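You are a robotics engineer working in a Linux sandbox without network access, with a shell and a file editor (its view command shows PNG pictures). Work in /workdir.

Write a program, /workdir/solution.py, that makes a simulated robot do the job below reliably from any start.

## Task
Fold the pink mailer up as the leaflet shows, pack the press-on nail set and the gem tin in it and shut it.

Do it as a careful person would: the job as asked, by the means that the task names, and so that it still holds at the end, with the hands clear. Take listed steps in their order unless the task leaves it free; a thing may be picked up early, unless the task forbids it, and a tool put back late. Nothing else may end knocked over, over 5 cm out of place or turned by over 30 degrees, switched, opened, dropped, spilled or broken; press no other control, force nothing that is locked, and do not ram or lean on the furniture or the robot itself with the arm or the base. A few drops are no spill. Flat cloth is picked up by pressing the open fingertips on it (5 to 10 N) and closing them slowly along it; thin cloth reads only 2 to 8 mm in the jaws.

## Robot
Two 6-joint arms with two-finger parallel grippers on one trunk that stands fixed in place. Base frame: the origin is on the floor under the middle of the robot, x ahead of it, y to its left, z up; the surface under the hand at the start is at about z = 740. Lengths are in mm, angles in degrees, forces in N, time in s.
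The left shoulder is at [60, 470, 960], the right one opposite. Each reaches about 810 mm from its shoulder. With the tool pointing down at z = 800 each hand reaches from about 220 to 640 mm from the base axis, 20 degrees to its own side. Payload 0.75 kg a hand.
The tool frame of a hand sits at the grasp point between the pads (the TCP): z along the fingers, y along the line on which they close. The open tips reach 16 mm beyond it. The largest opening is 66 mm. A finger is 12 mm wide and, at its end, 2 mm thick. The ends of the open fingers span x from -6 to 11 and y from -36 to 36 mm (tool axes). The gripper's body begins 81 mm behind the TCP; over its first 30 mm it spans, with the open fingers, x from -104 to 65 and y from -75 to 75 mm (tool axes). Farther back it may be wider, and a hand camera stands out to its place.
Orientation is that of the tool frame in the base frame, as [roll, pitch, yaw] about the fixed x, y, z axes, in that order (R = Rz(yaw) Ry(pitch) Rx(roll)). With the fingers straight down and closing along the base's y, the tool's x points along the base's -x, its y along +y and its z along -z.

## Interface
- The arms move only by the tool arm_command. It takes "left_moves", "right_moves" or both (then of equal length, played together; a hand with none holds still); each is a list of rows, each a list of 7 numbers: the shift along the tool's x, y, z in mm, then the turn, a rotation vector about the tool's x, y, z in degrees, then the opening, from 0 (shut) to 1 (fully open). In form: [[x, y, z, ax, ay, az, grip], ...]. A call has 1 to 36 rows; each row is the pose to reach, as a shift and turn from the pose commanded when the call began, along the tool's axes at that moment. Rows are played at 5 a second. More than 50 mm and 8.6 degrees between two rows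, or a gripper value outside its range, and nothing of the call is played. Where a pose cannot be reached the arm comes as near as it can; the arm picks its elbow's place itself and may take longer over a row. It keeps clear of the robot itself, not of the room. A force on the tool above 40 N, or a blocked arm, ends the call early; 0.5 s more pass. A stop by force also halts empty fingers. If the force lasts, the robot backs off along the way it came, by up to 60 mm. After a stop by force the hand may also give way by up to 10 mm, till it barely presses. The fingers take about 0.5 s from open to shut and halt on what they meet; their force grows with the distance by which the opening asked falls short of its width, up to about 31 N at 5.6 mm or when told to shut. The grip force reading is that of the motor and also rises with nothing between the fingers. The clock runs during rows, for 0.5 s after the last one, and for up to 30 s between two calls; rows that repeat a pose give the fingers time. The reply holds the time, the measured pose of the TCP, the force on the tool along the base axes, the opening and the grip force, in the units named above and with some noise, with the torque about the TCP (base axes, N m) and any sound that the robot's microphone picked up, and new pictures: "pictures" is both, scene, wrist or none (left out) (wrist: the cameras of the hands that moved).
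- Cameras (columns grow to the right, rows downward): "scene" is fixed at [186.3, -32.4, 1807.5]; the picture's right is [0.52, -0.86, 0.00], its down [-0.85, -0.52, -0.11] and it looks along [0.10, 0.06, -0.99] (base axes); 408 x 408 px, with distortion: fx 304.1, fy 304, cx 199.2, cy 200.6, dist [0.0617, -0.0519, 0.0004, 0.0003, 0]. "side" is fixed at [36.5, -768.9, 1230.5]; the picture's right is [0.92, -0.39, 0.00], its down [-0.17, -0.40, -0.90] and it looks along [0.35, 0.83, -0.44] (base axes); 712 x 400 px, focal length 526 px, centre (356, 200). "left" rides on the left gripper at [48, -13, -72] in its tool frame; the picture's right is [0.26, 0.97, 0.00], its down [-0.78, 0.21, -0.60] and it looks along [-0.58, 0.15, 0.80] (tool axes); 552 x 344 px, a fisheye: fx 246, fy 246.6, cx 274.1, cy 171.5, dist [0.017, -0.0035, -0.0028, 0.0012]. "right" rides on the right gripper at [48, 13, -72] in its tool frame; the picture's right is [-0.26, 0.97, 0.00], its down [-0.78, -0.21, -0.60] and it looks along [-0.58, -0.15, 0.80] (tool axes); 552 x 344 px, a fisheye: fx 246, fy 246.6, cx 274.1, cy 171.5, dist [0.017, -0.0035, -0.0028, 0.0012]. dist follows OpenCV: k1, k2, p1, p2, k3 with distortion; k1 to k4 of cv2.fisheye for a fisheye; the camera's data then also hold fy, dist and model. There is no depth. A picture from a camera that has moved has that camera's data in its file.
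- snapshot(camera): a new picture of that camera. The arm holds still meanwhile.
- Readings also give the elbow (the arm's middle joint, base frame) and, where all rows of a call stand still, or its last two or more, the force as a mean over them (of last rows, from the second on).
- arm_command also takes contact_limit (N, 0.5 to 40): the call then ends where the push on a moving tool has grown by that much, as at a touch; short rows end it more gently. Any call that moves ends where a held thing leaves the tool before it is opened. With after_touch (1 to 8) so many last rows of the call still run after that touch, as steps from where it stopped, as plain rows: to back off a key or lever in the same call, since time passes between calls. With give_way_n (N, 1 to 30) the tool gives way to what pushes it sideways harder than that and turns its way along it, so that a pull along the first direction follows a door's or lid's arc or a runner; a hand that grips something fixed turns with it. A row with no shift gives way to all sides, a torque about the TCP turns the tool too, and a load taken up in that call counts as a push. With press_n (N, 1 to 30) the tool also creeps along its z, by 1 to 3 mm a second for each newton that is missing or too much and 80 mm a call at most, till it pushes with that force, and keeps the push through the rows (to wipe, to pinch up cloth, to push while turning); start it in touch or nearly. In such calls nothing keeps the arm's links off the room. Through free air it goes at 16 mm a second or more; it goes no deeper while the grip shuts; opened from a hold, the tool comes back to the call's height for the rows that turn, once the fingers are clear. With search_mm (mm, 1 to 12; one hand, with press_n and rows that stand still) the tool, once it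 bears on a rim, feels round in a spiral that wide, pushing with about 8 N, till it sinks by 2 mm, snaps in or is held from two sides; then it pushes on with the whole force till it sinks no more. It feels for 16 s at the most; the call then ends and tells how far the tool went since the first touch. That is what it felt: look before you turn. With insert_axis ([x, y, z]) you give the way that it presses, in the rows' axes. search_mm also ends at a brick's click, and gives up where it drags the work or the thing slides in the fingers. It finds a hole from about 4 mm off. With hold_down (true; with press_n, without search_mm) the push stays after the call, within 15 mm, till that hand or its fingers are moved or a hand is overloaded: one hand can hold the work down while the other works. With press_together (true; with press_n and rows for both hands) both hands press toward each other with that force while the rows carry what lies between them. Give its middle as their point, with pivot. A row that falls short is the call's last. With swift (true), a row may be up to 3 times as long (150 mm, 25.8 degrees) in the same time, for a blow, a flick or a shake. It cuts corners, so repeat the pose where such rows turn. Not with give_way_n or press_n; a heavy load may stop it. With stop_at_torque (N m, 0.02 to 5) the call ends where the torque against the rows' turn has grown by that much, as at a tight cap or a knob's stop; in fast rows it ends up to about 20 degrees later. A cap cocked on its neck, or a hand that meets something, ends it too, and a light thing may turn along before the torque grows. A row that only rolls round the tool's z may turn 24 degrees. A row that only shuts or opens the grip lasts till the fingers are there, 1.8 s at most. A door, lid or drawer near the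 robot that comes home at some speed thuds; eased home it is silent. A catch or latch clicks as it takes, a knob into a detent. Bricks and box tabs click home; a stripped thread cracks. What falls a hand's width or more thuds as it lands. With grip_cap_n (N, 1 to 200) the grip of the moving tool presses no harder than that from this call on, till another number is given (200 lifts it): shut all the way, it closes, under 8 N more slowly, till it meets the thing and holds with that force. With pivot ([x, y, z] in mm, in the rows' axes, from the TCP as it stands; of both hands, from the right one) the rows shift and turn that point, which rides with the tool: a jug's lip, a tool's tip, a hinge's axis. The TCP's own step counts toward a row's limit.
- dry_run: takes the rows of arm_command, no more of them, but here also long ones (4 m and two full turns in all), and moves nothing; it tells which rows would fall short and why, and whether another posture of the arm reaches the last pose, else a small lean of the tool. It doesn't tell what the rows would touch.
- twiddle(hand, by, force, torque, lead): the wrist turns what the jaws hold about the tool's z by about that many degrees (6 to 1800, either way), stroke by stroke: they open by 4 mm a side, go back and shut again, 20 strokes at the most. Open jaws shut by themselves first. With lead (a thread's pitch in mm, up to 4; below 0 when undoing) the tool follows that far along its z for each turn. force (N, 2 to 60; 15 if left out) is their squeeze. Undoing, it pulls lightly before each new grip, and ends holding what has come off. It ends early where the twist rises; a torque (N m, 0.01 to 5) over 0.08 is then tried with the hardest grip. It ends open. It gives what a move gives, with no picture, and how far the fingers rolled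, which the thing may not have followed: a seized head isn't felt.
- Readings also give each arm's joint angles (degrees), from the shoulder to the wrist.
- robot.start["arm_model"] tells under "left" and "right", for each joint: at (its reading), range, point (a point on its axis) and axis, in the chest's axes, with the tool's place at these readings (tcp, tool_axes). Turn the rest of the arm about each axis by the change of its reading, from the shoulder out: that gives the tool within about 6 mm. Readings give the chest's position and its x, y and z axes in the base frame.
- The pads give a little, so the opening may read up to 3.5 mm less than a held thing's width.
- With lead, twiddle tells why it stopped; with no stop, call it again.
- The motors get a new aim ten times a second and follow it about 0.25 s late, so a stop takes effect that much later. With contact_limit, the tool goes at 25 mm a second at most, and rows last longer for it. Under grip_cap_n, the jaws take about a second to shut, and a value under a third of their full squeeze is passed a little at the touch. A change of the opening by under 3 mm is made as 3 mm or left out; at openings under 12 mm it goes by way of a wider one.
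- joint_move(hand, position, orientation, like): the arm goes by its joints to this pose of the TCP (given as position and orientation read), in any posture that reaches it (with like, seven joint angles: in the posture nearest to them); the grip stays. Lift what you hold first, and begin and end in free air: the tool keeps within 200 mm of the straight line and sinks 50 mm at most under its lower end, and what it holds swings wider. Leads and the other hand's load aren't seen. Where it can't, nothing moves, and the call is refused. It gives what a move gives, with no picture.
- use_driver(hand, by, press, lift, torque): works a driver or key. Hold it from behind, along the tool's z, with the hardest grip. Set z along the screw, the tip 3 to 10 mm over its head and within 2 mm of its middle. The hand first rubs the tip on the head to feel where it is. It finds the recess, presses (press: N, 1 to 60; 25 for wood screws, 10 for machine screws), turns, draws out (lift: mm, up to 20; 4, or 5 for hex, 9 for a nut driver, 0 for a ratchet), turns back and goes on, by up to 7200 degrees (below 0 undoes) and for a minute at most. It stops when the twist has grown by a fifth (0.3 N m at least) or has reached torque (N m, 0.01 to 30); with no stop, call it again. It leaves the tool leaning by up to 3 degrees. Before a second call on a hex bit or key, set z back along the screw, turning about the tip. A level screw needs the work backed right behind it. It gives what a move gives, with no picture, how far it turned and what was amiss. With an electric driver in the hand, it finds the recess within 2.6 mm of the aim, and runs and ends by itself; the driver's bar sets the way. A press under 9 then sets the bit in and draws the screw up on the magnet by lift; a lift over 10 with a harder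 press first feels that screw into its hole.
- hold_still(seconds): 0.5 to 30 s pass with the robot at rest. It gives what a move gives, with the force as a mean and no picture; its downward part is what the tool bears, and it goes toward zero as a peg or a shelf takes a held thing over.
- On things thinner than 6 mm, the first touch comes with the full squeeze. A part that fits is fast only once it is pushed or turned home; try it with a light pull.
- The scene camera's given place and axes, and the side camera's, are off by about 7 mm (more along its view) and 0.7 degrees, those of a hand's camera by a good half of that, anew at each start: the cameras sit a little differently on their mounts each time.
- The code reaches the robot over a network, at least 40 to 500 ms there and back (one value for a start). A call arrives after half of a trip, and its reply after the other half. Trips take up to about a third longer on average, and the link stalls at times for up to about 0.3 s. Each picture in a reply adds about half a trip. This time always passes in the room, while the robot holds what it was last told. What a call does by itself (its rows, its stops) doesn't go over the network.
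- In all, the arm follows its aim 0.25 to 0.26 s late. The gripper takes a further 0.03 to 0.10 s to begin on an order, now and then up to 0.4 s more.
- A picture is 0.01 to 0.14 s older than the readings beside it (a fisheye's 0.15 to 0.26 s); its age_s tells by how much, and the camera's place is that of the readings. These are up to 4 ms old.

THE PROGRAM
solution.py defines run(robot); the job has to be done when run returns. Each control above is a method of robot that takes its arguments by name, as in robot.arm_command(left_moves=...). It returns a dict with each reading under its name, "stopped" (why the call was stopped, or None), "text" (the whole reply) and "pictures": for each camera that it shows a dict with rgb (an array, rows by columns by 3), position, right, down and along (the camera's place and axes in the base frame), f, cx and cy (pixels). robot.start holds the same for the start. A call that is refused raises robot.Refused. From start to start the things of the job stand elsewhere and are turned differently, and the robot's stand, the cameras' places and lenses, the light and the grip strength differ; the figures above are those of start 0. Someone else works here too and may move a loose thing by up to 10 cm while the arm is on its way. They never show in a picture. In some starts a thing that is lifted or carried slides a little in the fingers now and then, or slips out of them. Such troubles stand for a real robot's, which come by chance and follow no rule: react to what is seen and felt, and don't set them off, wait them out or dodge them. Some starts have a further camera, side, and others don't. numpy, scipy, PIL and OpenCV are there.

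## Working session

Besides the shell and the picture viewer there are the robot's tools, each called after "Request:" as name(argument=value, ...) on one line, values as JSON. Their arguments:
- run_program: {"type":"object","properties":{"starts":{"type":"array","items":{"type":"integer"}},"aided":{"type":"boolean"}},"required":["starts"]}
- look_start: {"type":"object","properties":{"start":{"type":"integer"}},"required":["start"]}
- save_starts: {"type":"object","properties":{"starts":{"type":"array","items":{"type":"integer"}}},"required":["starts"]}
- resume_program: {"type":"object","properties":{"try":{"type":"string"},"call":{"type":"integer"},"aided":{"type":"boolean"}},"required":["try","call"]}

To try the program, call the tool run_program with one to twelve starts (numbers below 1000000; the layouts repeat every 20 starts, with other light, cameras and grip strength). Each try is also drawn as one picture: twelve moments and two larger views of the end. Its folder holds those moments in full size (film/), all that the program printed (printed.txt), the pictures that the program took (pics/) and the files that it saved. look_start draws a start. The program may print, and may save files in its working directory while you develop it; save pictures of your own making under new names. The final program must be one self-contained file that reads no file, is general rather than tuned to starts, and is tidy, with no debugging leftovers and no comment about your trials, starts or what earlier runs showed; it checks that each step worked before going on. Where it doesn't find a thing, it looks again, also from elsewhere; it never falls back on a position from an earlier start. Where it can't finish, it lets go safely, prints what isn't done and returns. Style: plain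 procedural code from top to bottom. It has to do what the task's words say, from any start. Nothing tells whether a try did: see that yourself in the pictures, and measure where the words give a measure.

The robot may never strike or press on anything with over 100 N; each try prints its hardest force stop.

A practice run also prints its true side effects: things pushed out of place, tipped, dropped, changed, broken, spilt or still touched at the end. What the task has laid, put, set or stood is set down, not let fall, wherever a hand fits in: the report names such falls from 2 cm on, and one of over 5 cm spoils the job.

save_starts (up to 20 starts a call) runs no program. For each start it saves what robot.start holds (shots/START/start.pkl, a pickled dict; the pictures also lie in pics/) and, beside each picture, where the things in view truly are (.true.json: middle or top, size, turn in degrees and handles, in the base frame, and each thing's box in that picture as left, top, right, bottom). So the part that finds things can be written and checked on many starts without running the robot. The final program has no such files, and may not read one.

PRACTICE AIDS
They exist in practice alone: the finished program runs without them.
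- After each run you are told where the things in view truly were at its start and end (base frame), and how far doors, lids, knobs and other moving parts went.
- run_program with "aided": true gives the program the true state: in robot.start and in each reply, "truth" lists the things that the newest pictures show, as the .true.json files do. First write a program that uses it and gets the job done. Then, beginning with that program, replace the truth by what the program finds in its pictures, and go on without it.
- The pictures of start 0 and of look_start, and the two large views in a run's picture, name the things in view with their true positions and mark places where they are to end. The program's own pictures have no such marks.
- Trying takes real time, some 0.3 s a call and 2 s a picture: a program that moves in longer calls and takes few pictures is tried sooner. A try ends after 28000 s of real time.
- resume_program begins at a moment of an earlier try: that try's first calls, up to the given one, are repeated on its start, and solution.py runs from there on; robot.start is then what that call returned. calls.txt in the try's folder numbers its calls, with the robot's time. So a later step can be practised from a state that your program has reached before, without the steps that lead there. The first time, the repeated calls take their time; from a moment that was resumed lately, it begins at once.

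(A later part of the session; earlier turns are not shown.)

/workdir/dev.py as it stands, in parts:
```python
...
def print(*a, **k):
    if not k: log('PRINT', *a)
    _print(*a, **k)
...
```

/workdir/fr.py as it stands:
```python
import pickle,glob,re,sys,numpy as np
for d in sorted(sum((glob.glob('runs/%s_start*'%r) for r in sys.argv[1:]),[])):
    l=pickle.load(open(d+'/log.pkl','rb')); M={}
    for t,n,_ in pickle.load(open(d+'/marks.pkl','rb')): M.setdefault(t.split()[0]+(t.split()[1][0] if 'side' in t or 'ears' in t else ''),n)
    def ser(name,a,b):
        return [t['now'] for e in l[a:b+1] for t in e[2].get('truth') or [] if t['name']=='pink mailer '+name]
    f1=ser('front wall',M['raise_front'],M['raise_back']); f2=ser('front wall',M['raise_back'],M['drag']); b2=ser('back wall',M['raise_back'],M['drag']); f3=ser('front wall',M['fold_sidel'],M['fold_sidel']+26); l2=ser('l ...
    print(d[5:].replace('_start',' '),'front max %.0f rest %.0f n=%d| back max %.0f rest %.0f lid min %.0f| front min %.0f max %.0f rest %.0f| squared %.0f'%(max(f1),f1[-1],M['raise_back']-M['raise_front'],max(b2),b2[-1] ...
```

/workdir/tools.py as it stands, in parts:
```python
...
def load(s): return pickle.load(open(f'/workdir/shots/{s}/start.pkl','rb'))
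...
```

```bash
cd /workdir && cat src/a_core.py src/c_move.py
```

```text
"""Folds the pink mailer as its leaflet shows, packs the nail set and the gem tin in it and shuts it.

Lengths are in mm, angles in degrees and forces in N. The mailer's frame has its origin under the middle of its
floor, x toward the lid, y to the left and z up. One hand holds the card down while the other folds; as the card
springs back, each crease is bent well past its final angle.
"""
import itertools
import re

import cv2
import numpy as np
from scipy.linalg import block_diag
from scipy.ndimage import map_coordinates
from scipy.spatial.transform import Rotation

TABLE = 740
HANDS = ('left', 'right')
OTHER = {'left': 'right', 'right': 'left'}
SIDE = {'left': 1, 'right': -1}
TRIES = 4
S = {}


class Stopped(Exception):
    """A move was cut short."""


class Unfinished(Exception):
    """A part of the job can't be done."""


# ---------------------------------------------------------------- geometry

def V(*values):
    return np.array(values, float)


def cs(angle):
    return np.cos(np.radians(angle)), np.sin(np.radians(angle))


def Rx(angle):
    c, s = cs(angle)
    return np.array([[1, 0, 0], [0, c, -s], [0, s, c]])


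def Ry(angle):
    c, s = cs(angle)
    return np.array([[c, 0, s], [0, 1, 0], [-s, 0, c]])


def Rz(angle):
    c, s = cs(angle)
    return np.array([[c, -s, 0], [s, c, 0], [0, 0, 1]])


def turn(vector):
    return cv2.Rodrigues(np.radians(V(*vector)))[0]


def turn_between(R0, R1):
    return Rotation.from_matrix(R0.T @ R1).as_rotvec(degrees=True)


def ramp(x, *knots):
    """The broken line through the (x, value) knots, at x."""
    return np.interp(x, *zip(*knots))


def sweep(first, last, step):
    return np.linspace(first, last, int(abs(last - first) / step) + 2)


# ---------------------------------------------------------------- the arms

TIPS = V(4, 0, 18)                                  # the point between the fingertips, in the tool's frame
STIFFNESS = V(85, 265, 227, 78, 60, 15)             # N m per radian at each joint
FRICTION = V(0.3, 0.6, 0.45, 0.25, 0.25, 0.3)       # how far each joint trails its command
SAG = V(0, -0.25, 0.15, 0, 0, 0)
MIDDLE = V(380, 0, TABLE)


def shoulder(hand):
    return V(60, 470 * SIDE[hand], 960.2)


def chain(hand, q):
    """The tool's place and turn, and a point on each joint's axis and those axes."""
    s, base = -SIDE[hand], shoulder(hand)
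    waist = Rz(s * q[0])
    upper = waist @ Ry(q[1])
    lower = upper @ Ry(q[2])
    rolled = lower @ Rz(s * q[3])
    R = rolled @ Ry(q[4]) @ Rz(s * q[5])
    elbow = base + upper @ V(59.55, 0, 300)
    wrist = elbow + lower[:, 2] * 300
    axes = [V(0, 0, s), waist[:, 1], waist[:, 1], s * lower[:, 2], rolled[:, 1], s * R[:, 2]]
    return wrist + R[:, 2] * 199.75, R, np.array([base, base, elbow, wrist, wrist, wrist]), np.array(axes)


def joints(hand, p, R):
    s, w = -SIDE[hand], p - R[:, 2] * 199.75 - shoulder(hand)
    upper, crank = np.hypot(59.55, 300), np.arctan2(59.55, 300)
    bend = np.arccos(np.clip((w @ w - upper ** 2 - 300 ** 2) / (600 * upper), -1, 1))
    rise = np.arctan2(np.hypot(w[0], w[1]), w[2]) - np.arctan2(300 * np.sin(bend), upper + 300 * np.cos(bend))
    waist = np.arctan2(w[1], w[0])
    M = (Rz(np.degrees(waist)) @ Ry(np.degrees(rise + bend))).T @ R
    return np.degrees([s * waist, rise - crank, bend + crank, s * np.arctan2(M[1, 2], M[0, 2]),
                       np.arccos(np.clip(M[2, 2], -1, 1)), s * np.arctan2(M[2, 1], -M[2, 0])])


def errors(fit, camera):
    """A camera's turn and shift on its mount, then its arm's turn and shift as a whole and the joints' offsets."""
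    return V(*[fit[camera, i] for i in range(18)])


def true_pose(hand, q, fit):
    e = errors(fit, hand)
    p, R = chain(hand, q + e[12:])[:2]
    B = turn(e[6:9])
    return B @ (p - MIDDLE) + MIDDLE + e[9:12], B @ R


def joints_for(hand, aim):
    """The joint readings at which the fingertips are truly where the aim says; the roll stays within its range."""
    e = errors(S['fit'], hand)
    B = turn(e[6:9])
    q = joints(hand, B.T @ (aim['p'] - aim['R'] @ TIPS - MIDDLE - e[9:12]) + MIDDLE, B.T @ aim['R'])
    q[5] = (q[5] + 172) % 360 - 172
    return np.clip(q - e[12:], -172, 172)


def read_pose(hand):
    reply = S['reply']
    return V(*reply[hand + '_position']), Rotation.from_euler('xyz', reply[hand + '_orientation'], True).as_matrix()


# ---------------------------------------------------------------- the mailer

def mirrored(points):
    return [(x, -y) for x, y in points[::-1]]


def blank_panels():
    """For each panel of the flat blank: its parent, a point on its crease, the crease's axis and its outline."""
    across = {'floor': (None, 0, 0, [(-51.5, 88.3), (51.5, 88.3)]),
              'front': ('floor', -51.5, 1, [(-102, 3), (-111, 13), (-111, 84), (-51.5, 84)]),
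              'back': ('floor', 51.5, -1, [(51.5, 84), (110.7, 84)]),
              'lid': ('back', 110.7, -1, [(110.7, 77), (210, 77)]),
              'tuck': ('lid', 210, -1, [(210, 72.5), (243, 72.5), (254, 69), (260.5, 60), (263, 50)])}
    ear = [(55, 85), (107.5, 85), (107.5, 108), (93, 133), (55, 133)]
    along = {'front ear': ('front', 85, [(-x, y) for x, y in ear[::-1]]),
             'back ear': ('back', 85, ear),
             'outer wall': ('floor', 88.3, [(-52.5, 88.3), (52.5, 88.3), (52.5, 147.2), (-52.5, 147.2)]),
             'wall top': ('outer wall', 147.2, [(-50, 147.2), (50, 147.2), (50, 154.1), (-50, 154.1)]),
             'inner wall': ('wall top', 154.1, [(-48.5, 154.1), (48.5, 154.1), (45.5, 212), (-45.5, 212)]),
             'wing': ('lid', 77, [(112, 77), (202, 77), (201, 82), (184.5, 127.5), (160, 127.5), (151, 125.3),
                                  (133, 112.5), (123.5, 103), (113, 82)])}
    panels = {name: (parent, V(x, 0, 1.5), V(0, way, 0), (half + mirrored(half))[::-1])
              for name, (parent, x, way, half) in across.items()}
    for hand, (name, (parent, y, outline)) in itertools.product(HANDS, along.items()):
        s = SIDE[hand]
        panels[f'{hand} {name}'] = (parent if parent in across else f'{hand} {parent}', V(0, s * y, 1.5), V(s, 0, 0),
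                                    outline if s > 0 else mirrored(outline))
    return panels


def blank_edges():
    """Points along the panels' outlines: where they lie, the way out of the panel, and the panel's number."""
    rows = []
    for number, (_, _, _, outline) in enumerate(PANELS.values()):
        for a, b in zip(np.array(outline), np.roll(outline, -1, 0)):
            length = np.linalg.norm(b - a)
            for u in np.linspace(0, 1, int(length / 6) + 1, endpoint=False):
                rows.append([*(a + (b - a) * u), 1.5, (b - a)[1] / length, (a - b)[0] / length, 0, number, u > 0])
    rows = np.array(rows)
    return rows[:, :3], rows[:, 3:6], rows[:, 6].astype(int), rows[:, 7] > 0


PANELS = blank_panels()
EDGE, EDGE_OUT, EDGE_PANEL, EDGE_STRAIGHT = blank_edges()
FOLD = {name: re.sub('wall top|inner wall', 'hem', name) for name in PANELS}    # a hem's two creases bend alike
UPRIGHT = {'front': 90, 'back': 90}


def frames(folds):
    """The turn and shift that take each panel from the flat blank to its place at these fold angles."""
    found = {}
    for name, (parent, crease, axis, _) in PANELS.items():
        R0, t0 = found.get(parent, (np.eye(3), np.zeros(3)))
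        R = turn(axis * folds.get(FOLD[name], 0))
        found[name] = R0 @ R, R0 @ (crease - R @ crease) + t0
    return found


def on(name, folds, point):
    """Where a point of the flat blank comes to lie with its panel, and the panel's inward normal."""
    R, t = frames(folds)[name]
    return R @ V(*point) + t, R[:, 2]


def placing(fit):
    return Rz(fit['yaw']), V(fit['x'], fit['y'], TABLE)


def outline(fit):
    """The edge points in the base frame, with the way out of their panel and its normal."""
    MR, Mt = placing(fit)
    R, t = (np.array(part) for part in zip(*frames(fit).values()))
    R, t = (MR @ R)[EDGE_PANEL], (t @ MR.T + Mt)[EDGE_PANEL]
    return np.einsum('nij,nj->ni', R, EDGE) + t, np.einsum('nij,nj->ni', R, EDGE_OUT), R[:, :, 2]


# ---------------------------------------------------------------- moving

def lean(hand, tilt, spin, heading=90):
    """The tool's turn with the fingers leaning inward from the hand's side. At spin 0 the camera is nearest to
    the robot, at 90 it is on the outside."""
    c, s = cs(-SIDE[hand] * heading)
    return turn(tilt * V(s, -c, 0)) @ Rz(-SIDE[hand] * spin) @ Ry(180)


def aim_at(p, R, gap=0, force=(0, 0, 0)):
    """An aim in the base frame: the point between the fingertips, the tool's turn, the opening and the push."""
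    return {'p': V(*p), 'R': R, 'gap': gap, 'force': V(*force), 'finger': 0, 'rows': 0, 'stuck': False}


def at(p, R, gap=0, force=(0, 0, 0), finger=(0, 0, 0)):
    """An aim in the mailer's frame. With finger, p is the tip of the finger that lies that way."""
    MR, Mt = placing(S['fit'])
    which = np.sign(R[:, 1] @ finger)
    return dict(aim_at(MR @ (V(*p) - R[:, 1] * which * gap / 2) + Mt, MR @ R, gap, MR @ V(*force)), finger=which)


def shifted(aim, x=0, y=0, z=0):
    return aim_at(aim['p'] + Rz(S['fit']['yaw']) @ V(x, y, z), aim['R'], aim['gap'])


def backed(aim, distance):
    return aim_at(aim['p'] - aim['R'][:, 2] * distance, aim['R'], aim['gap'])


def slowly(aim, rows):
    return dict(aim, rows=rows)


def fingertips(hand, finger=0):
    p, R = true_pose(hand, joints(hand, *read_pose(hand)), S['fit'])
    return p + R @ (TIPS + V(0, finger * S['reply'][hand + '_opening'] / 2, 0))


def tip_height(hand):
    return fingertips(hand, S['aim'][hand]['finger'])[2] - TABLE


def miss(hand):
    return fingertips(hand) - S['aim'][hand]['p']


def adopt(hand):
    """Takes the hand's measured pose as its aim."""
    S['joints'][hand] = joints(hand, *read_pose(hand))
    p, R = true_pose(hand, S['joints'][hand], S['fit'])
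    S['aim'][hand] = aim_at(p + R @ TIPS, R, S['aim'][hand]['gap'])


def split(hand, aims, step, swing):
    """The way through the aims, one aim a row."""
    a, way = S['aim'][hand], []
    for b in aims:
        rotation = turn_between(a['R'], b['R'])
        needs = np.linalg.norm([(b['p'] - a['p']) / step, rotation / swing, (b['force'] - a['force']) / 3], axis=1)
        for u in np.linspace(0, 1, (b['rows'] or int(needs.max()) + 1) + 1)[1:]:
            way.append(dict(b, R=a['R'] @ turn(rotation * u),
                            **{key: a[key] + (b[key] - a[key]) * u for key in ('p', 'gap', 'force')}))
        a = b
    return way


def command(hand, aim):
    """The pose to command, beyond the aim by the joints' friction and by what they yield to the push."""
    q = joints_for(hand, aim)
    if not aim['stuck']:
        S['drag'][hand] = np.clip(S['drag'][hand] + (q - S['joints'][hand]) / 0.4, -1, 1)
    S['joints'][hand], S['aim'][hand] = q, aim
    p, R, points, axes = chain(hand, q)
    touch = p + R @ (TIPS + V(0, aim['finger'] * aim['gap'] / 2, 0))
    torque = np.sum(axes * np.cross((touch - points) / 1000, aim['force']), 1)
    return (*chain(hand, q + S['drag'][hand] * FRICTION + SAG + np.degrees(torque / STIFFNESS))[:2], aim['gap'])


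def bridge(a, b):
    """Rows from the poses a to the poses b, each within the limits of a row."""
    rotation = {hand: turn_between(a[hand][1], b[hand][1]) for hand in HANDS}
    count = max(max(np.linalg.norm(b[hand][0] - a[hand][0]) / 49, np.linalg.norm(rotation[hand]) / 8.4)
                for hand in HANDS)
    return [{hand: (a[hand][0] + (b[hand][0] - a[hand][0]) * u, a[hand][1] @ turn(rotation[hand] * u), b[hand][2])
             for hand in HANDS} for u in np.linspace(0, 1, int(count) + 2)[1:]]


def row_to(hand, p, R, gap):
    p0, R0 = S['told'][hand]
    return [*map(float, [*R0.T @ (p - p0), *turn_between(R0, R), np.clip(gap / 66, 0, 1)])]


def note(reply):
    S['reply'] = reply
    S['clicks'] += reply['text'].count('heard: click')
    return reply


def go(plans, step=30, swing=7, carrying=False, **options):
    """Takes each hand in plans through its list of aims; the other keeps its place and its push."""
    ways = {hand: split(hand, plans.get(hand, [slowly(S['aim'][hand], 1)]), step, swing) for hand in HANDS}
    path = [{hand: command(hand, way[min(i, len(way) - 1)]) for hand, way in ways.items()}
            for i in range(max(map(len, ways.values())))]
    cuts = 0
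    while path:
        rows, sources = [], []
        for i, poses in enumerate(path):
            rows += bridge(rows[-1] if rows else S['told'], poses)
            sources += [i] * (len(rows) - len(sources))
        moves = {hand + '_moves': [row_to(hand, *row[hand]) for row in rows[:36]] for hand in HANDS
                 if hand in plans or np.linalg.norm(rows[:36][-1][hand][0] - S['told'][hand][0]) > 0.2}
        reply = note(S['robot'].arm_command(pictures='none', **moves, **options))
        # card that slides out of a pinch counts as a lost load
        cut = re.search(r'out of reach.*?row (\d+)', reply['text']) \
            or not carrying and re.search(r'row (\d+).*left the tool', reply['stopped'] or '')
        played = int(cut[1]) if cut else min(len(rows), 36)
        for hand in HANDS:
            if reply['stopped'] or hand + ' hand out of reach' in reply['text']:
                S['told'][hand] = read_pose(hand)
                S['adrift'].add(hand)
            elif hand + '_moves' in moves:
                S['told'][hand] = rows[played - 1][hand][:2]
        cuts += bool(cut)
        if cuts > 8 or reply['stopped'] and not cut:
            for hand in HANDS:
                adopt(hand)
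            raise Stopped(reply['stopped'] or 'out of reach')
        path = path[sources[played - 1] + 1 if cut or played == len(rows) else sources[played]:]


def anchor(hand):
    """In free air: if a call was cut short or the arm gave way, finds its commanded pose anew from where it rests."""
    if hand in S['adrift'] or np.linalg.norm(miss(hand)) > 10:
        S['adrift'].discard(hand)
        home = S['aim'][hand]
        for share, way in ((1, V(1, 1, 1)), (1, V(1, 1, 1)), (1 / 2, V(-1, -1, -1)), (1 / 3, V(1, -1, 1)), (1 / 4, V(-1, 1, -1))):
            move(hand, [shifted(home, *15 * way), slowly(home, 3)])
            (p, R), (p0, R0), told = read_pose(hand), chain(hand, S['joints'][hand])[:2], S['told'][hand]
            S['told'][hand] = told[0] + share * (p - p0), told[1] @ turn(share * turn_between(R0, R))


def move(hand, aims, step=30, **options):
    go({hand: aims}, step, **options)


def dwell(seconds):
    note(S['robot'].hold_still(seconds=seconds))


def against(hand, aims, step, share):
    """Moves one hand while the holding hand bears a share of its sideways push."""
    holding = S['aim'][OTHER[hand]]
    way = [slowly(aim, 1) for aim in split(hand, aims, step, 6)]
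    counter = [dict(holding, force=holding['force'] * V(0, 0, 1) - share * aim['force'] * V(1, 1, 0), rows=1)
               for aim in way]
    go({hand: way, OTHER[hand]: counter})
    if miss(OTHER[hand])[2] < -14:
        raise Stopped('the holding hand slipped off')


def in_mailer(place):
    return (place[:2] - (fold('x'), fold('y'))) @ Rz(fold('yaw'))[:2, :2]


def route(hand, goal, height):
    """Up to height, across with the joints turning evenly, and down to the goal. Once the lid stands, the hand
    turns only beside the mailer."""
    def ends(aim):
        above = shifted(aim, z=max(0, TABLE + height - aim['p'][2]))
        out = max(0, 200 - in_mailer(aim['p'])[1] * SIDE[hand]) * (fold('back') > 60)
        return above, shifted(above, y=out * SIDE[hand])

    (up, a), (down, b) = ends(S['aim'][hand]), ends(goal)
    qa, qb = joints_for(hand, a), joints_for(hand, b)
    way = [up, a]
    for u in np.linspace(0, 1, int(abs(qb - qa).max() / 7.5) + 2)[1:-1]:
        R = true_pose(hand, qa + (qb - qa) * u, S['fit'])[1]
        way.append(aim_at(a['p'] + (b['p'] - a['p']) * u, R, a['gap'] + (b['gap'] - a['gap']) * u))
    return way + [b, down, goal]


def travel(hand, goal, height, **options):
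    go({hand: route(hand, goal, height)}, 45, 8.2, **options)


def outpost(hand):
    """The place beside the mailer from which a hand looks at it."""
    R = Rz(np.clip(fold('yaw'), -10, 10))
    return aim_at(placing(S['fit'])[1] + R @ V(0, 240 * SIDE[hand], 135), R @ lean(hand, 15, 90), 66)


def look(*hands, ahead=0, **expected):
    """Measures the mailer with the scene camera and from these hands' outposts."""
    expected = {name.replace('_', ' '): angle for name, angle in expected.items()}
    for extra in (0, 40, -40):
        if hands:
            go({hand: route(hand, shifted(outpost(hand), ahead + extra, 0, abs(extra)), 100) for hand in hands}, 45, 8.2)
        for hand in hands:
            anchor(hand)
        if measure([take(camera) for camera in ('scene', *hands)], expected):
            return
    raise Unfinished('the mailer is not to be seen')


def fold(name):
    return S['fit'].get(name, 0)
```

```bash
cd /workdir && cat src/b_see.py
```

```text
# ---------------------------------------------------------------- seeing

PLAY = {'scene': V(0.03, 0.03, 0.03, 0.3, 0.3, 0.3), 'left': V(0.2, 0.2, 0.2, 0.7, 0.7, 0.7),
        'right': V(0.2, 0.2, 0.2, 0.7, 0.7, 0.7)}


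def given_pose(picture):
    axes = np.c_[picture['right'], picture['down'], picture['along']]
    return Rotation.from_matrix(axes).as_matrix(), V(*picture['position'])


def camera_pose(view, fit, nudge=np.zeros(6)):
    camera = view['camera']
    R, t = view['given']
    if camera in HANDS:
        p, tool = true_pose(camera, view['joints'], fit)
        R, t = tool @ S['mount'][camera][0], p + tool @ S['mount'][camera][1]
    e = errors(fit, camera)[:6] + nudge
    return R @ turn(e[:3]), t + R @ e[3:]


def project(view, pose, points):
    x, y, z = ((points - pose[1]) @ pose[0]).T
    if view.get('model') == 'fisheye':
        r = np.hypot(x, y) + 1e-9
        angle = np.minimum(np.arctan2(r, z), 1.7)
        scale = angle * np.polyval([*view['dist'][::-1], 1], angle ** 2) / r
        u, v = x * scale, y * scale
    else:
        k1, k2, p1, p2, k3 = view.get('dist', np.zeros(5))
        x, y = x / z, y / z
        r2 = x * x + y * y
        scale = np.polyval([k3, k2, k1, 1], np.minimum(r2, 1.5))
        u, v = x * scale + 2 * p1 * x * y + p2 * (r2 + 2 * x * x), y * scale + p1 * (r2 + 2 * y * y) + 2 * p2 * x * y
    return np.c_[view['f'] * u + view['cx'], view.get('fy', view['f']) * v + view['cy']]


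def from_above(view, image, middle, half, pitch, z=TABLE):
    """The image laid on the level plane at z, rows along x and columns along y, and the places of its cells."""
    steps = np.arange(-(half // pitch), half // pitch + 1) * pitch
    places = np.stack(np.meshgrid(middle[0] + steps, middle[1] + steps, [z], indexing='ij'), -1)[:, :, 0]
    pixels = project(view, camera_pose(view, S['fit']), places.reshape(-1, 3)).reshape(len(steps), -1, 2)
    return cv2.remap(image.astype(np.float32), pixels.astype(np.float32), None, cv2.INTER_LINEAR), places[..., :2]


def make_view(camera, picture):
    """A picture with its colours told relative to the table's. Pink runs from -1 (table) to 1; 0 is neither."""
    view = dict(picture, camera=camera, given=given_pose(picture))
    if camera in HANDS:
        R = view['given'][0] @ S['mount'][camera][0].T
        view['joints'] = joints(camera, view['given'][1] - R @ S['mount'][camera][1], R)
    r, g, b = cv2.split(cv2.GaussianBlur(picture['rgb'].astype(np.float32), (0, 0), 0.6) + 4)
    colour = np.dstack([np.log(r / g), np.log(b / g), np.maximum(r, g)])
    top = from_above(view, colour, (440, 0), 420, 10)[0][20:-20].reshape(-1, 3)
    top = top[top[:, 2] > 0.5 * np.percentile(top[:, 2], 95)]
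    wood = np.median(top[top[:, 1] <= np.percentile(top[:, 1], 10) + 0.08], 0)
    red, blue, light = colour[..., 0] - wood[0], colour[..., 1] - wood[1], colour[..., 2] / wood[2]
    grey = red - 0.29 * blue < -0.11
    pink = np.clip((blue + 0.7 * red) / 0.23 - 1, -1, 1) * (~grey & (light > 0.3))
    return dict(view, pink=pink, white=grey & (light > 0.6), red=red, blue=blue, light=light)


def take(camera):
    return make_view(camera, S['robot'].snapshot(camera=camera)['pictures'][camera])


def cover(view, pose, points):
    """For each pixel the number, from 1 on, of the panel that it shows, given the mailer's edge points."""
    labels = np.zeros(view['pink'].shape, np.uint8)
    corners = np.round(project(view, pose, points) * 16).astype(np.int32)
    nearness = 2 * points[:, 2] - np.linalg.norm(points - pose[1], axis=1)
    for number in np.argsort(np.bincount(EDGE_PANEL, nearness) / np.bincount(EDGE_PANEL)):
        cv2.fillPoly(labels, [corners[EDGE_PANEL == number]], int(number) + 1, shift=4)
    return labels


def covered(view, fit):
    return cover(view, camera_pose(view, fit), outline(fit)[0])


def pink_edges(view, fit, nudge, reach):
    """The edge points on the mailer's silhouette where pink ends within reach: that pixel and the way out there."""
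    pose = camera_pose(view, fit, nudge)
    points, out, normal = outline(fit)
    pixels = project(view, pose, points)
    way = (project(view, pose, points + np.cross(normal, out)) - pixels)[:, ::-1] * (1, -1)
    way /= np.linalg.norm(way, axis=1, keepdims=True) + 1e-9
    way *= np.sign(np.sum(way * (project(view, pose, points + out) - pixels), 1, keepdims=True))

    def along(image, offsets):
        places = pixels[:, None] + way[:, None] * offsets[:, None]
        return map_coordinates(image, [places[..., 1], places[..., 0]], order=1)

    mask = along((cover(view, pose, points) > 0).astype(np.float32), V(-2.5, 2.5, 5))
    rim = EDGE_STRAIGHT & (mask[:, 0] > 0.5) & (mask[:, 1:].max(1) < 0.5)
    offsets = np.arange(-reach, reach + 0.1, 0.5)
    profile = along(view['pink'], np.arange(-reach - 3, reach + 3.1, 0.5))
    drop = np.lib.stride_tricks.sliding_window_view(profile, 13, 1) @ np.sign(6 - np.arange(13)) / 6
    best = (drop - 0.4 * abs(offsets) / reach).argmax(1)
    peak = drop[np.arange(len(drop)), best]
    weight = np.clip(drop - 0.75 * peak[:, None], 0, None) * (abs(offsets - offsets[best, None]) < 3) + 1e-12
    found = np.flatnonzero(rim & (peak > 1.15))
    shift = weight @ offsets / weight.sum(1)

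    # where the card's cut edge is turned away from the camera, the nearer face bounds the pink
    sight = pose[1] - points
    face = 1.5 * normal * (np.sign(np.sum(sight * normal, 1)) * (np.sum(sight * out, 1) < 0))[:, None]
    shift -= np.sum(way * (project(view, pose, points + face) - pixels), 1)
    return found, (pixels + way * shift[:, None])[found], way[found]


def refine(views, names, spread, reaches):
    """Changes the named values, whose covariance is spread, till the mailer's silhouette lies on the pink edges.

    Gives the new fit, its covariance and the share of the edges found that it explains."""
    n = len(names)
    prior = block_diag(np.linalg.inv(spread), *[np.diag(PLAY[view['camera']] ** -2) for view in views])
    change = np.zeros(len(prior))

    def changed(d):
        return {**S['fit'], **{name: S['fit'][name] + d[i] for i, name in enumerate(names)}}, d[n:].reshape(-1, 6)

    def misfit(d):
        fit, nudges = changed(d)
        points = outline(fit)[0]
        return np.concatenate([np.sum((project(view, camera_pose(view, fit, nudge), points[found]) - pixels) * way, 1)
                               for view, nudge, (found, pixels, way) in zip(views, nudges, edges)])

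    for reach in reaches:
        fit, nudges = changed(change)
        edges = [pink_edges(view, fit, nudge, reach) for view, nudge in zip(views, nudges)]
        miss = misfit(change)
        slope = np.array([misfit(change + d) - miss for d in 0.01 * np.eye(len(change))]).T / 0.01
        left = miss
        for _ in range(5):
            weight = 0.25 / (max(0.8, reach / 5) ** 2 + left ** 2)
            knowledge = slope.T @ (slope * weight[:, None]) + prior
            step = -np.linalg.solve(knowledge, slope.T @ (weight * miss) + prior @ change)
            left = miss + slope @ step
        change += step
    return changed(change)[0], np.linalg.inv(knowledge)[:n, :n], np.sum(abs(left) < 1.5)


def doubt(views, fit):
    """How much of what the mailer should cover is seen to be bare table."""
    seen = np.concatenate([view['pink'][covered(view, fit) > 0] for view in views])
    return (np.sum(seen < -0.3) + 1) / (np.sum(abs(seen) > 0.3) + 1)


def search(view):
    """Finds the mailer, folded as it is, anywhere on the table."""
    seen, places = from_above(view, view['pink'], MIDDLE, 560, 4)
    options = []
    for yaw in range(-60, 61, 4) if S['bent'] else range(-180, 180, 4):
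        guess = dict(S['fit'], yaw=yaw)
        shape = from_above(view, covered(view, guess) > 0, (guess['x'], guess['y']), 280, 4)[0]
        _, score, _, (column, row) = cv2.minMaxLoc(cv2.matchTemplate(seen, shape, cv2.TM_CCORR))
        options.append((score, *places[row + len(shape) // 2, column + len(shape) // 2], yaw))
    S['fit'].update(zip(('x', 'y', 'yaw'), max(options)[1:]))


def merit(view, fit):
    """How much pink the mailer covers, less how unevenly each panel is shaded."""
    labels = covered(view, fit)
    card = (labels > 0) & (view['pink'] > 0.3)
    panel = labels[card]
    uneven = sum((values - (np.bincount(panel, values) / (np.bincount(panel) + 1e-9))[panel]) ** 2
                 for values in (np.log(view['light'][card]) / 0.12, view['red'][card] / 0.08))
    return view['pink'][labels > 0].sum() - 0.5 * np.sum(uneven / (1 + uneven))


def scan(views, name, expected):
    """Sets a fold to the angle that fits the pictures best, leaning to the expected one. An ear, which is small and
    often hidden, is not taken to be farther in than it has been pushed."""
    angles = range(-60, int(expected) + 9, 4) if 'ear' in name else range(0, 97, 4)
    S['fit'][name] = max([expected, *angles], key=lambda angle: sum(
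        merit(view, {**S['fit'], name: angle}) for view in views) - abs(angle - expected))


def measure(views, expected):
    """Updates the mailer's place and folds; expected holds the folds that were worked on. If the pictures don't
    bear that out, the mailer is searched for and all its folds are in question."""
    S['fit'].update(expected)
    S['bent'] += [name for name in expected if name not in S['bent']]
    names = ['x', 'y', 'yaw', *S['bent']]
    spread = np.diag(V(8, 8, 3, *[8 if name in expected else 3 for name in S['bent']]) ** 2)
    before = dict(S['fit'])
    for lost in (False, True, True):
        if lost:
            search(views[0])
        for _ in range(2):
            S['fit'] = refine(views, names[:3], spread[:3, :3], (12, 6))[0]
            for name in S['bent'] if lost else expected:
                scan(views, name, before[name])
            S['fit'] = refine(views, names, spread, (8, 4, 3))[0]
        if doubt(views, S['fit']) < 0.08:
            return True
    S['fit'] = before
    return False


def find_item(view, item, near, within, top=TABLE + 17):
    """The middle of an item's top and the heading of its long side, or None."""
    pitch = 2 if view['camera'] == 'scene' else 1
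    teal = view['blue'] > 0.12 - 0.1 * view['red'] * (item == 'nail set')
    mark = (view['red'] < -0.5) & (view['light'] > 0.08) & (teal == (item == 'gem tin'))
    layers, places = from_above(view, np.dstack([mark, view['white']]), near, within, pitch, top)
    mark = cv2.morphologyEx((layers[..., 0] > 0.5).astype(np.uint8), cv2.MORPH_OPEN, np.ones((4 // pitch,) * 2))
    count, labels = cv2.connectedComponents(cv2.dilate(mark, np.ones((16 // pitch,) * 2)))
    for label in sorted(range(1, count), key=lambda k: mark[labels == k].sum(), reverse=True):
        cells = places[(labels == label) & (mark > 0)]
        values, vectors = np.linalg.eigh(np.cov(cells.T) if len(cells) > 2 else np.eye(2))
        across, along = vectors.T
        ends = np.percentile(cells @ vectors, (1, 99), axis=0)
        width, length = ends[1] - ends[0]
        middle = vectors @ ends.mean(0)
        if item == 'gem tin' and 26 < width and length < 48:
            return middle, 0
        if item == 'nail set' and 14 < width < 36 and 56 < length < 84:
            offset = (places - middle) @ across
            beside = layers[..., 1] * (abs((places - middle) @ along) < 40) * (abs(offset) < 36)
            return middle + 6 * across * np.sign(np.sum(beside * offset)), np.degrees(np.arctan2(along[1], along[0]))
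    return None
```

```bash
cd /workdir && cat src/d_prep.py src/e_items.py
```

```text
# ---------------------------------------------------------------- getting ready

WORKPLACE = V(390, 0, 0)
EXACT, ROUGH = (6, 10, 2), (18, 20, 6)
# where a hand looks at the blank from: x, y on its own side, height, tilt and spin
FIRST_VIEWS = [(400, 210, 140, 10, 90), (420, 150, 130, 20, 135), (460, 110, 130, 25, 160), (300, 110, 130, 25, 0),
               (380, 90, 130, 40, -90)]
CLOSE_VIEWS = [(380, 230, 120, 18, 90), (460, 70, 90, 14, 180), (470, 90, 100, 45, 140), (290, 90, 90, 42, 0),
               (320, 130, 90, 10, 45), (400, 70, 120, 62, -90), (370, 40, 100, 8, -90), (480, 80, 90, 50, -165)]


def begin(robot):
    S.update(robot=robot, reply=robot.start, clicks=0, bent=[], packed={}, adrift=set(), mount={}, told={}, joints={},
             drag={hand: np.zeros(6) for hand in HANDS}, aim={hand: {'gap': 66} for hand in HANDS},
             fit={'x': MIDDLE[0], 'y': 0, 'yaw': 0})
    scene = [0.5] * 3 + [5] * 3
    arm = [0.3] * 3 + [3] * 3 + [0.5] * 3 + [3] * 3 + [1.2] * 3 + [3] * 3
    S['unknown'] = ['x', 'y', 'yaw', *[('scene', i) for i in range(6)], *itertools.product(HANDS, range(18))]
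    S['spread'] = np.diag(V(50, 50, 20, *scene, *arm, *arm) ** 2)
    S['fit'].update({key: 0 for key in itertools.product(('scene', *HANDS), range(18))})
    for hand in HANDS:
        (p, R), (axes, place) = read_pose(hand), given_pose(robot.start['pictures'][hand])
        S['mount'][hand] = R.T @ axes, R.T @ (place - p)
        S['told'][hand] = p, R
        adopt(hand)


def aside(hand):
    return aim_at((400, 400 * SIDE[hand], TABLE + 190), lean(hand, 0, 90), 66)


def stand_aside():
    go({hand: route(hand, aside(hand), 150) for hand in HANDS}, 45, 8.2)


def learn(view):
    """Lets one picture of the flat blank improve the mounting errors of the arms and cameras."""
    fit, spread, explained = refine([view], S['unknown'], S['spread'], (40, 25, 15, 8, 4, 3, 3))
    good = explained > 40 and doubt([view], fit) < 0.05
    if good:
        S['fit'], S['spread'] = fit, spread
    return good


def calibrate(viewpoints):
    """Finds the flat blank and learns from it where the fingertips and the cameras truly are."""
    S['spread'][:3, :3] += np.diag(V(50, 50, 20) ** 2)
    stand_aside()
    for _ in range(TRIES):
        view = take('scene')
        search(view)
        if learn(view):
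            break
    else:
        raise Unfinished('the flat mailer is not to be seen')
    offset = V(*np.clip([S['fit']['x'] - WORKPLACE[0], S['fit']['y']], (-20, -200), (20, 200)), TABLE)
    for hand in HANDS:
        s = SIDE[hand]
        for x, y, z, tilt, spin in viewpoints:
            travel(hand, aim_at(offset * V(1, s * offset[1] > 0, 1) + V(x, s * y, z), lean(hand, tilt, spin), 66), 80)
            learn(take(hand))
        travel(hand, aside(hand), 130)


def choose_workplace():
    """The hand that is to work at the lid, and a pose of the blank that brings the lid within that hand's reach
    and keeps both clear of the leaflet."""
    view = take('scene')
    white, places = from_above(view, view['white'] & (view['light'] > 0.8), (700, 0), 360, 4)
    leaflet = places[cv2.morphologyEx((white > 0.5).astype(np.uint8), cv2.MORPH_OPEN, np.ones((3, 3))) > 0]
    leaflet = leaflet[(leaflet[:, 0] > 520) & (leaflet[:, 0] < 780)]
    options = []
    for x, y, yaw, hand in itertools.product(range(385, 364, -5), range(-75, 76, 15), range(-18, 19, 2), HANDS):
        ahead, beside = ((leaflet - (x, y)) @ Rz(yaw)[:2, :2]).T * [[1], [SIDE[hand]]]
        room = np.hypot(np.maximum(ahead - 243, 0), np.maximum(-52 - beside, 0))[beside < 250].min(initial=80) - 20
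        reach = np.linalg.norm((V(x, y, 0) + Rz(yaw) @ V(221, 241 * SIDE[hand], 0) - shoulder(hand))[:2])
        cost = np.sum(V((385 - x) / 8, y / 25, yaw / 7, max(0, 22 - room) / 3, max(0, reach - 543) / 4) ** 2)
        options.append((cost - room / 500, hand, x, y, yaw))
    _, hand, *pose = min(options)
    return hand, V(*pose)


def slide_blank(now, pose):
    """Slides the mailer with one hand's fingertips on the flat card at each side."""
    def tips(hand, point, u, z, push=0):
        x, y, yaw = now + (pose - now) * u
        return aim_at(V(x, y, TABLE + z) + Rz(yaw) @ V(point[0], point[1] * SIDE[hand], 0), lean(hand, 35, 0, 75), 0,
                      (0, 0, -push))

    def handiest(hand):
        flat = [(0, 175)] + [(-78, 108), (78, 108), (155, 100)] * (not S['bent'])
        return min(flat, key=lambda point: max(abs(tips(hand, point, u, 0)['p'][0] - 385) for u in (0, 1)))

    def slide(hand, point):
        level = tip_height(hand)
        way = tips(hand, point, 1, 0)['p'] - tips(hand, point, 0, 0)['p']
        rubbing = V(0, 0, -8) + 5.5 * way / max(8, np.linalg.norm(way))
        return [dict(tips(hand, point, u, level), force=rubbing, rows=1) for u in np.linspace(0, 1, rows)] \
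            + [slowly(tips(hand, point, 1, level, 3), 4), tips(hand, point, 1, 25)]

    points = {hand: handiest(hand) for hand in HANDS}
    rows = 6 + int(np.linalg.norm((pose - now) * V(1, 1, 3)) / 9)
    go({hand: route(hand, tips(hand, points[hand], 0, 25), 90) for hand in HANDS}, 45, 8.2)
    go({hand: [tips(hand, points[hand], 0, 4), slowly(tips(hand, points[hand], 0, 3, 8), 5)] for hand in HANDS}, 10)
    go({hand: slide(hand, points[hand]) for hand in HANDS}, 10)


def against_wall(hand, y, off=0, way=1):
    """Shut fingertips against the back wall, or with way -1 against the front wall."""
    return at((way * (58.5 + off), y * SIDE[hand], 47), lean(hand, 62, 90 - 90 * way, 90 + 20 * way))


def slide_box(now, pose):
    """Slides the mailer sideways between both hands, then pushes it at its back or its front."""
    def tips(hand, u, off, push=0, rows=0):
        x, y, yaw = now + (pose - now) * V(0, u, u)
        out = Rz(yaw) @ V(0, SIDE[hand], 0)
        return slowly(aim_at(V(x - 8, y, TABLE + 28) + out * (93.5 + off), Rz(yaw) @ lean(hand, 45, 90), 56, -out * push), rows)

    if np.any(abs(pose - now)[1:] > (6, 2)):
        rows = 5 + int(np.linalg.norm((pose - now) * V(0, 1, 3)) / 9)
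        go({hand: route(hand, tips(hand, 0, 50), 100) for hand in HANDS}, 45, 8.2)
        go({hand: [tips(hand, 0, 8, 0, 3), tips(hand, 0, 0, 5, 5), tips(hand, 1, 0, 5, rows), tips(hand, 1, 4, 0, 4),
                   tips(hand, 1, 50, 0, 3)] for hand in HANDS})
        S['fit'].update(y=pose[1], yaw=pose[2])
    way, distance = np.sign(now[0] - pose[0]), abs(now[0] - pose[0])
    if distance > 5:
        go({hand: route(hand, against_wall(hand, 150, 14, way), 0) for hand in HANDS}, 45, 8.2)
        go({hand: [slowly(against_wall(hand, y, off, way), rows) for y, off, rows in
                   ((70, 14, 4), (70, -distance, 4 + int(distance / 7)), (70, 10 - distance, 3), (170, 14 - distance, 4))]
            for hand in HANDS})


def drag(tolerance):
    """Brings the mailer to its place if it is farther off than the tolerance in x, y or yaw, and no side is half done."""
    walls = [fold(hand + ' outer wall') for hand in HANDS]
    for attempt in range(TRIES + 2):
        now = V(fold('x'), fold('y'), fold('yaw'))
        if np.all(abs(S['place'] - now) < V(*tolerance) * (1 + attempt / 3)) or max(walls) > 10 and min(walls) < 80:
            return
        (slide_box if min(walls) >= 80 else slide_blank)(now, S['place'])
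        S['fit'].update(zip(('x', 'y', 'yaw'), S['place']))
        look(*HANDS)
    raise Unfinished('the mailer cannot be brought within reach')


def lay_out():
    """Clears the table's middle, brings the blank there and chooses the hand that works at the lid."""
    calibrate(FIRST_VIEWS)
    S['lid hand'], S['place'] = choose_workplace()
    for item in WIDTH:
        make_room(item, S['place'][1])
    look(*HANDS)
    drag(EXACT)
    calibrate(CLOSE_VIEWS)


# ---------------------------------------------------------------- the nail set and the gem tin

WIDTH = {'nail set': 54, 'gem tin': 48}
RADIUS = {'nail set': 52, 'gem tin': 24}
AHEAD = {'nail set': 5, 'gem tin': 1}       # how far beyond an item's middle the fingertips take it


def spot(item):
    """Looks for an item on the table, from the scene camera first and then from the hands."""
    stand_aside()
    found = find_item(take('scene'), item, MIDDLE, 560)
    for y, hand in itertools.product((400, 470, 320, 220), HANDS):
        if found:
            break
        travel(hand, dict(aside(hand), p=V(350, y * SIDE[hand], TABLE + 160)), 150)
        found = find_item(take(hand), item, (350, (y - 100) * SIDE[hand]), 260)
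    if not found:
        raise Unfinished(f'the {item} is not to be seen')
    return found


def grip_aim(hand, item, place, heading):
    """The grip across an item that the arm reaches with ease, clear of the robot's stand."""
    options = []
    for yaw in heading + np.arange(0, 360, 180 if item == 'nail set' else 15):
        aim = aim_at(V(*place, TABLE + 5) + Rz(yaw) @ V(AHEAD[item], 0, 0), Rz(yaw) @ Ry(-15) @ lean(hand, 0, 180), 66)
        q = joints_for(hand, aim)
        housing = (aim['p'] + aim['R'] @ V(-108, 0, -125))[0] - 22
        strain = max(0, 190 - housing) + max(0, abs(q[5]) - 160) + max(0, q[2] - 145) + max(0, 25 - q[4])
        options.append((100 * strain + q[5], aim))
    return min(options, key=lambda option: option[0])[1]


def holds(hand, item):
    return abs(S['reply'][hand + '_opening'] + 1 - WIDTH[item]) < 4


def close_on(hand, aim):
    move(hand, [slowly(aim, 2), slowly(dict(aim, gap=0), 1), slowly(dict(aim, gap=0), 5)], grip_cap_n=10)


def pick_up(hand, item, found):
    """Takes an item from the table, looking at it again from right above."""
    for _ in range(2 * TRIES):
        aim = grip_aim(hand, item, *found)
        nearby = np.linalg.norm(aim['p'] - S['aim'][hand]['p']) < 120
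        travel(hand, shifted(aim, z=45), 50 if nearby else 130)
        anchor(hand)
        again = find_item(take(hand), item, found[0], 150)
        moved = not again or np.linalg.norm(again[0] - found[0]) > 12 or abs((again[1] - found[1] + 90) % 180 - 90) > 12
        found = again or spot(item)
        if moved:
            continue
        aim = grip_aim(hand, item, *found)
        move(hand, route(hand, shifted(aim, z=30), 25) + [shifted(aim, z=20)], 12)
        aim['p'] -= miss(hand) * V(1, 1, 0)
        move(hand, [slowly(shifted(aim, z=17), 2), shifted(aim, z=4)], 7)
        if tip_height(hand) < 14 and S['reply'][hand + '_force'][2] < 12:
            close_on(hand, aim)
            if holds(hand, item):
                return
        move(hand, [slowly(aim, 3), shifted(aim, z=45)], 15, grip_cap_n=200)
    raise Unfinished(f'the {item} cannot be picked up')


def let_go(hand):
    aim = dict(S['aim'][hand], gap=66)
    move(hand, [slowly(aim, 4), shifted(aim, z=60)], 20, grip_cap_n=200)


def make_room(item, middle):
    """Sets an item aside if it lies where the flaps and the hands need the table, with the mailer at y = middle or 0."""
    for _ in range(TRIES):
        place, heading = spot(item)
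        hand = 'left' if place[1] > 0 else 'right'
        limit = max(0, middle * SIDE[hand]) + 258 + RADIUS[item]
        if abs(place[1]) > limit:
            return
        pick_up(hand, item, (place, heading))
        aim = S['aim'][hand]
        goal = dict(aim, p=V(np.clip(aim['p'][0], 310, 380), SIDE[hand] * (limit + 27), aim['p'][2]))
        try:
            move(hand, [shifted(aim, z=12), shifted(goal, z=12), goal], 15, carrying=True)
        except Stopped:
            pass
        let_go(hand)
    raise Unfinished(f'the {item} cannot be moved out of the way')


def in_box(hand, x, y, z, gap=0):
    """The grip on an item over the floor, leaning clear of the lid and the side wall; z is its lowest edge."""
    roll = Rx(10 * SIDE[hand])
    return at(V(x, y, z + 7.7) + roll @ V(0, 0, 5), roll @ Ry(-15) @ lean(hand, 0, 180), gap)


def put_in(hand, item, y):
    """Carries the held item over the side wall and sets it on the floor, the nail set against the back wall."""
    s = SIDE[hand]
    move(hand, [shifted(S['aim'][hand], z=20)], 15, carrying=True)
    travel(hand, in_box(hand, -10, 250 * s, 15), 25, carrying=True)
    look(OTHER[hand])
    move(hand, [in_box(hand, -10, 190 * s, 78), in_box(hand, -5, y, 78), in_box(hand, 6, y, 78)], carrying=True)
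    seen = find_item(take(hand), item, S['aim'][hand]['p'], 70, TABLE + tip_height(hand) + 12)
    if not seen or not holds(hand, item):
        raise Stopped('the item slipped')
    x = 6 + np.clip(1 - in_mailer(seen[0])[0], -8, 8)
    snug = x + (7 if item == 'nail set' else 0)
    move(hand, [in_box(hand, x, y, 76), in_box(hand, x, y, 4), in_box(hand, snug, y, 2), in_box(hand, snug, y, -1)], 10,
         carrying=True)
    gap = WIDTH[item] + 7
    move(hand, [slowly(in_box(hand, snug, y, -1, gap), 4), in_box(hand, snug - 2, y, 15, gap),
                in_box(hand, 4, y, 80, gap), in_box(hand, -5, y, 85, 66)], 15, grip_cap_n=200)


def lies_inside(hand, item):
    """Looks into the mailer from above; gives the item's place on its floor, or None."""
    travel(hand, in_box(hand, -5, 30 * SIDE[hand], 85, 66), 95)
    seen = find_item(take(hand), item, (fold('x'), fold('y')), 110, TABLE + 20)
    move(hand, [shifted(S['aim'][hand], -10, 190 * SIDE[hand], 20)])
    return in_mailer(seen[0]) if seen and np.all(abs(in_mailer(seen[0])) < (45, 75)) else None


def pack(item):
    for _ in attempts(lambda: item in S['packed'], f'the {item} is not in the mailer'):
        found = spot(item)
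        hand = 'left' if found[0][1] > 0 else 'right'
        pick_up(hand, item, found)
        put_in(hand, item, 35 * SIDE[hand])
        place = lies_inside(hand, item)
        if place is not None:
            S['packed'][item] = place
        look(*HANDS)
```

View /workdir/start0/pics/000_side.png

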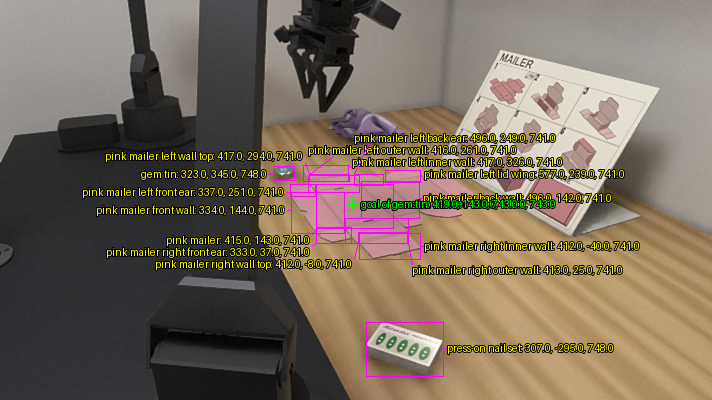

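```bash
cd /workdir && ls pics v | head -60; ls shots | head; ls runs | head -20; cat pv.py
```

```text
pics:

v:
a.png
all_scene.png
all_side.png
b.png
s0_left.png
s0_right.png
s0_scene.png
s0_side.png
0
1
10
11
12
13
14
15
16
17
002_start0
003_start18
004_start18
005_start18
006_start18
007_start18
008_start18
009_start18
010_start18
011_start18
012_start18
013_start18
014_start18
015_start18
016_start18
017_start18
018_start18
019_start18
020_start18
021_start18
import sys,glob
from tools import *
# pv.py run cam first last cols scale [x0 y0 x1 y1]
run,cam,a,b,cols,scale=sys.argv[1],sys.argv[2],int(sys.argv[3]),int(sys.argv[4]),int(sys.argv[5]),float(sys.argv[6])
d=glob.glob('/workdir/runs/%s*'%run)[0]
l=pickle.load(open(d+'/log.pkl','rb')); ims=[]
for e in l:
    if a<=e[1]['n']<=b:
        for c,p in (e[2].get('pictures') or {}).items():
            if c in cam.split(','):
                im=p['rgb'].copy()
                if len(sys.argv)>7: x0,y0,x1,y1=map(int,sys.argv[7:11]); im=im[y0:y1,x0:x1].copy()
                im=cv2.resize(im,None,fx=scale,fy=scale,interpolation=cv2.INTER_CUBIC if scale>1 else cv2.INTER_AREA)
                cv2.putText(im,str(e[1]['n']),(3,14),0,0.5,(255,255,0),1); ims.append(im)
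sheet(ims,cols,'/workdir/t.png')
```

```bash
cd /workdir && python - <<'E'
import pickle,cv2,numpy as np
from PIL import Image
ims=[]
for s in range(20):
    try: d=pickle.load(open('shots/%d/start.pkl'%s,'rb'))
    except Exception as e: continue
    if 'side' in d['pictures']: ims.append((s,d['pictures']['side']['rgb']))
print([s for s,_ in ims])
im=ims[0][1][40:240,440:670]
Image.fromarray(cv2.resize(im,None,fx=5,fy=5,interpolation=cv2.INTER_CUBIC)).save('t.png')
E
python fr.py 105 109 | head -60
```

```text
[0, 1, 2, 3, 4, 5, 6, 7, 8, 9, 10, 11, 12, 13, 14, 15, 16, 17, 18, 19]
105 16 front max 152 rest 91 n=42| back max 159 rest 97 lid min -12| front min 76 max 91 rest 76| squared 88
105 20 front max 150 rest 90 n=55| back max 160 rest 97 lid min -11| front min 73 max 90 rest 74| squared 88
105 22 front max 148 rest 88 n=19| back max 159 rest 96 lid min -6| front min 69 max 88 rest 71| squared 88
105 24 front max 154 rest 92 n=62| back max 159 rest 97 lid min -12| front min 77 max 92 rest 77| squared 88
105 25 front max 151 rest 90 n=54| back max 160 rest 97 lid min -11| front min 74 max 90 rest 75| squared 89
105 28 front max 151 rest 90 n=46| back max 159 rest 96 lid min -10| front min 75 max 90 rest 75| squared 88
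105 33 front max 160 rest 96 n=21| back max 159 rest 96 lid min -14| front min 80 max 96 rest 80| squared 88
105 37 front max 146 rest 87 n=18| back max 160 rest 98 lid min -0| front min 49 max 87 rest 70| squared 87
109 21 front max 156 rest 93 n=21| back max 159 rest 96 lid min -13| front min 79 max 93 rest 79| squared 88
109 23 front max 156 rest 93 n=21| back max 160 rest 97 lid min -14| front min 78 max 93 rest 79| squared 88
109 26 front max 151 rest 90 n=47| back max 157 rest 94 lid min -6| front min 75 max 90 rest 75| squared 88
109 27 front max 155 rest 92 n=34| back max 160 rest 97 lid min -14| front min 78 max 92 rest 78| squared 88
109 29 front max 149 rest 89 n=60| back max 160 rest 98 lid min -11| front min 72 max 89 rest 73| squared 88
109 30 front max 152 rest 91 n=55| back max 160 rest 97 lid min -12| front min 76 max 91 rest 76| squared 88
109 31 front max 148 rest 88 n=48| back max 160 rest 97 lid min -9| front min 69 max 88 rest 71| squared 87
109 32 front max 146 rest 87 n=52| back max 162 rest 100 lid min -0| front min 59 max 87 rest 59| squared 76
109 34 front max 160 rest 96 n=21| back max 159 rest 96 lid min -14| front min 80 max 96 rest 81| squared 87
109 35 front max 151 rest 90 n=49| back max 157 rest 95 lid min -7| front min 75 max 90 rest 75| squared 88
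109 42 front max 156 rest 93 n=31| back max 157 rest 95 lid min -10| front min 79 max 93 rest 79| squared 88
109 56 front max 155 rest 93 n=21| back max 159 rest 97 lid min -13| front min 78 max 93 rest 79| squared 88
```

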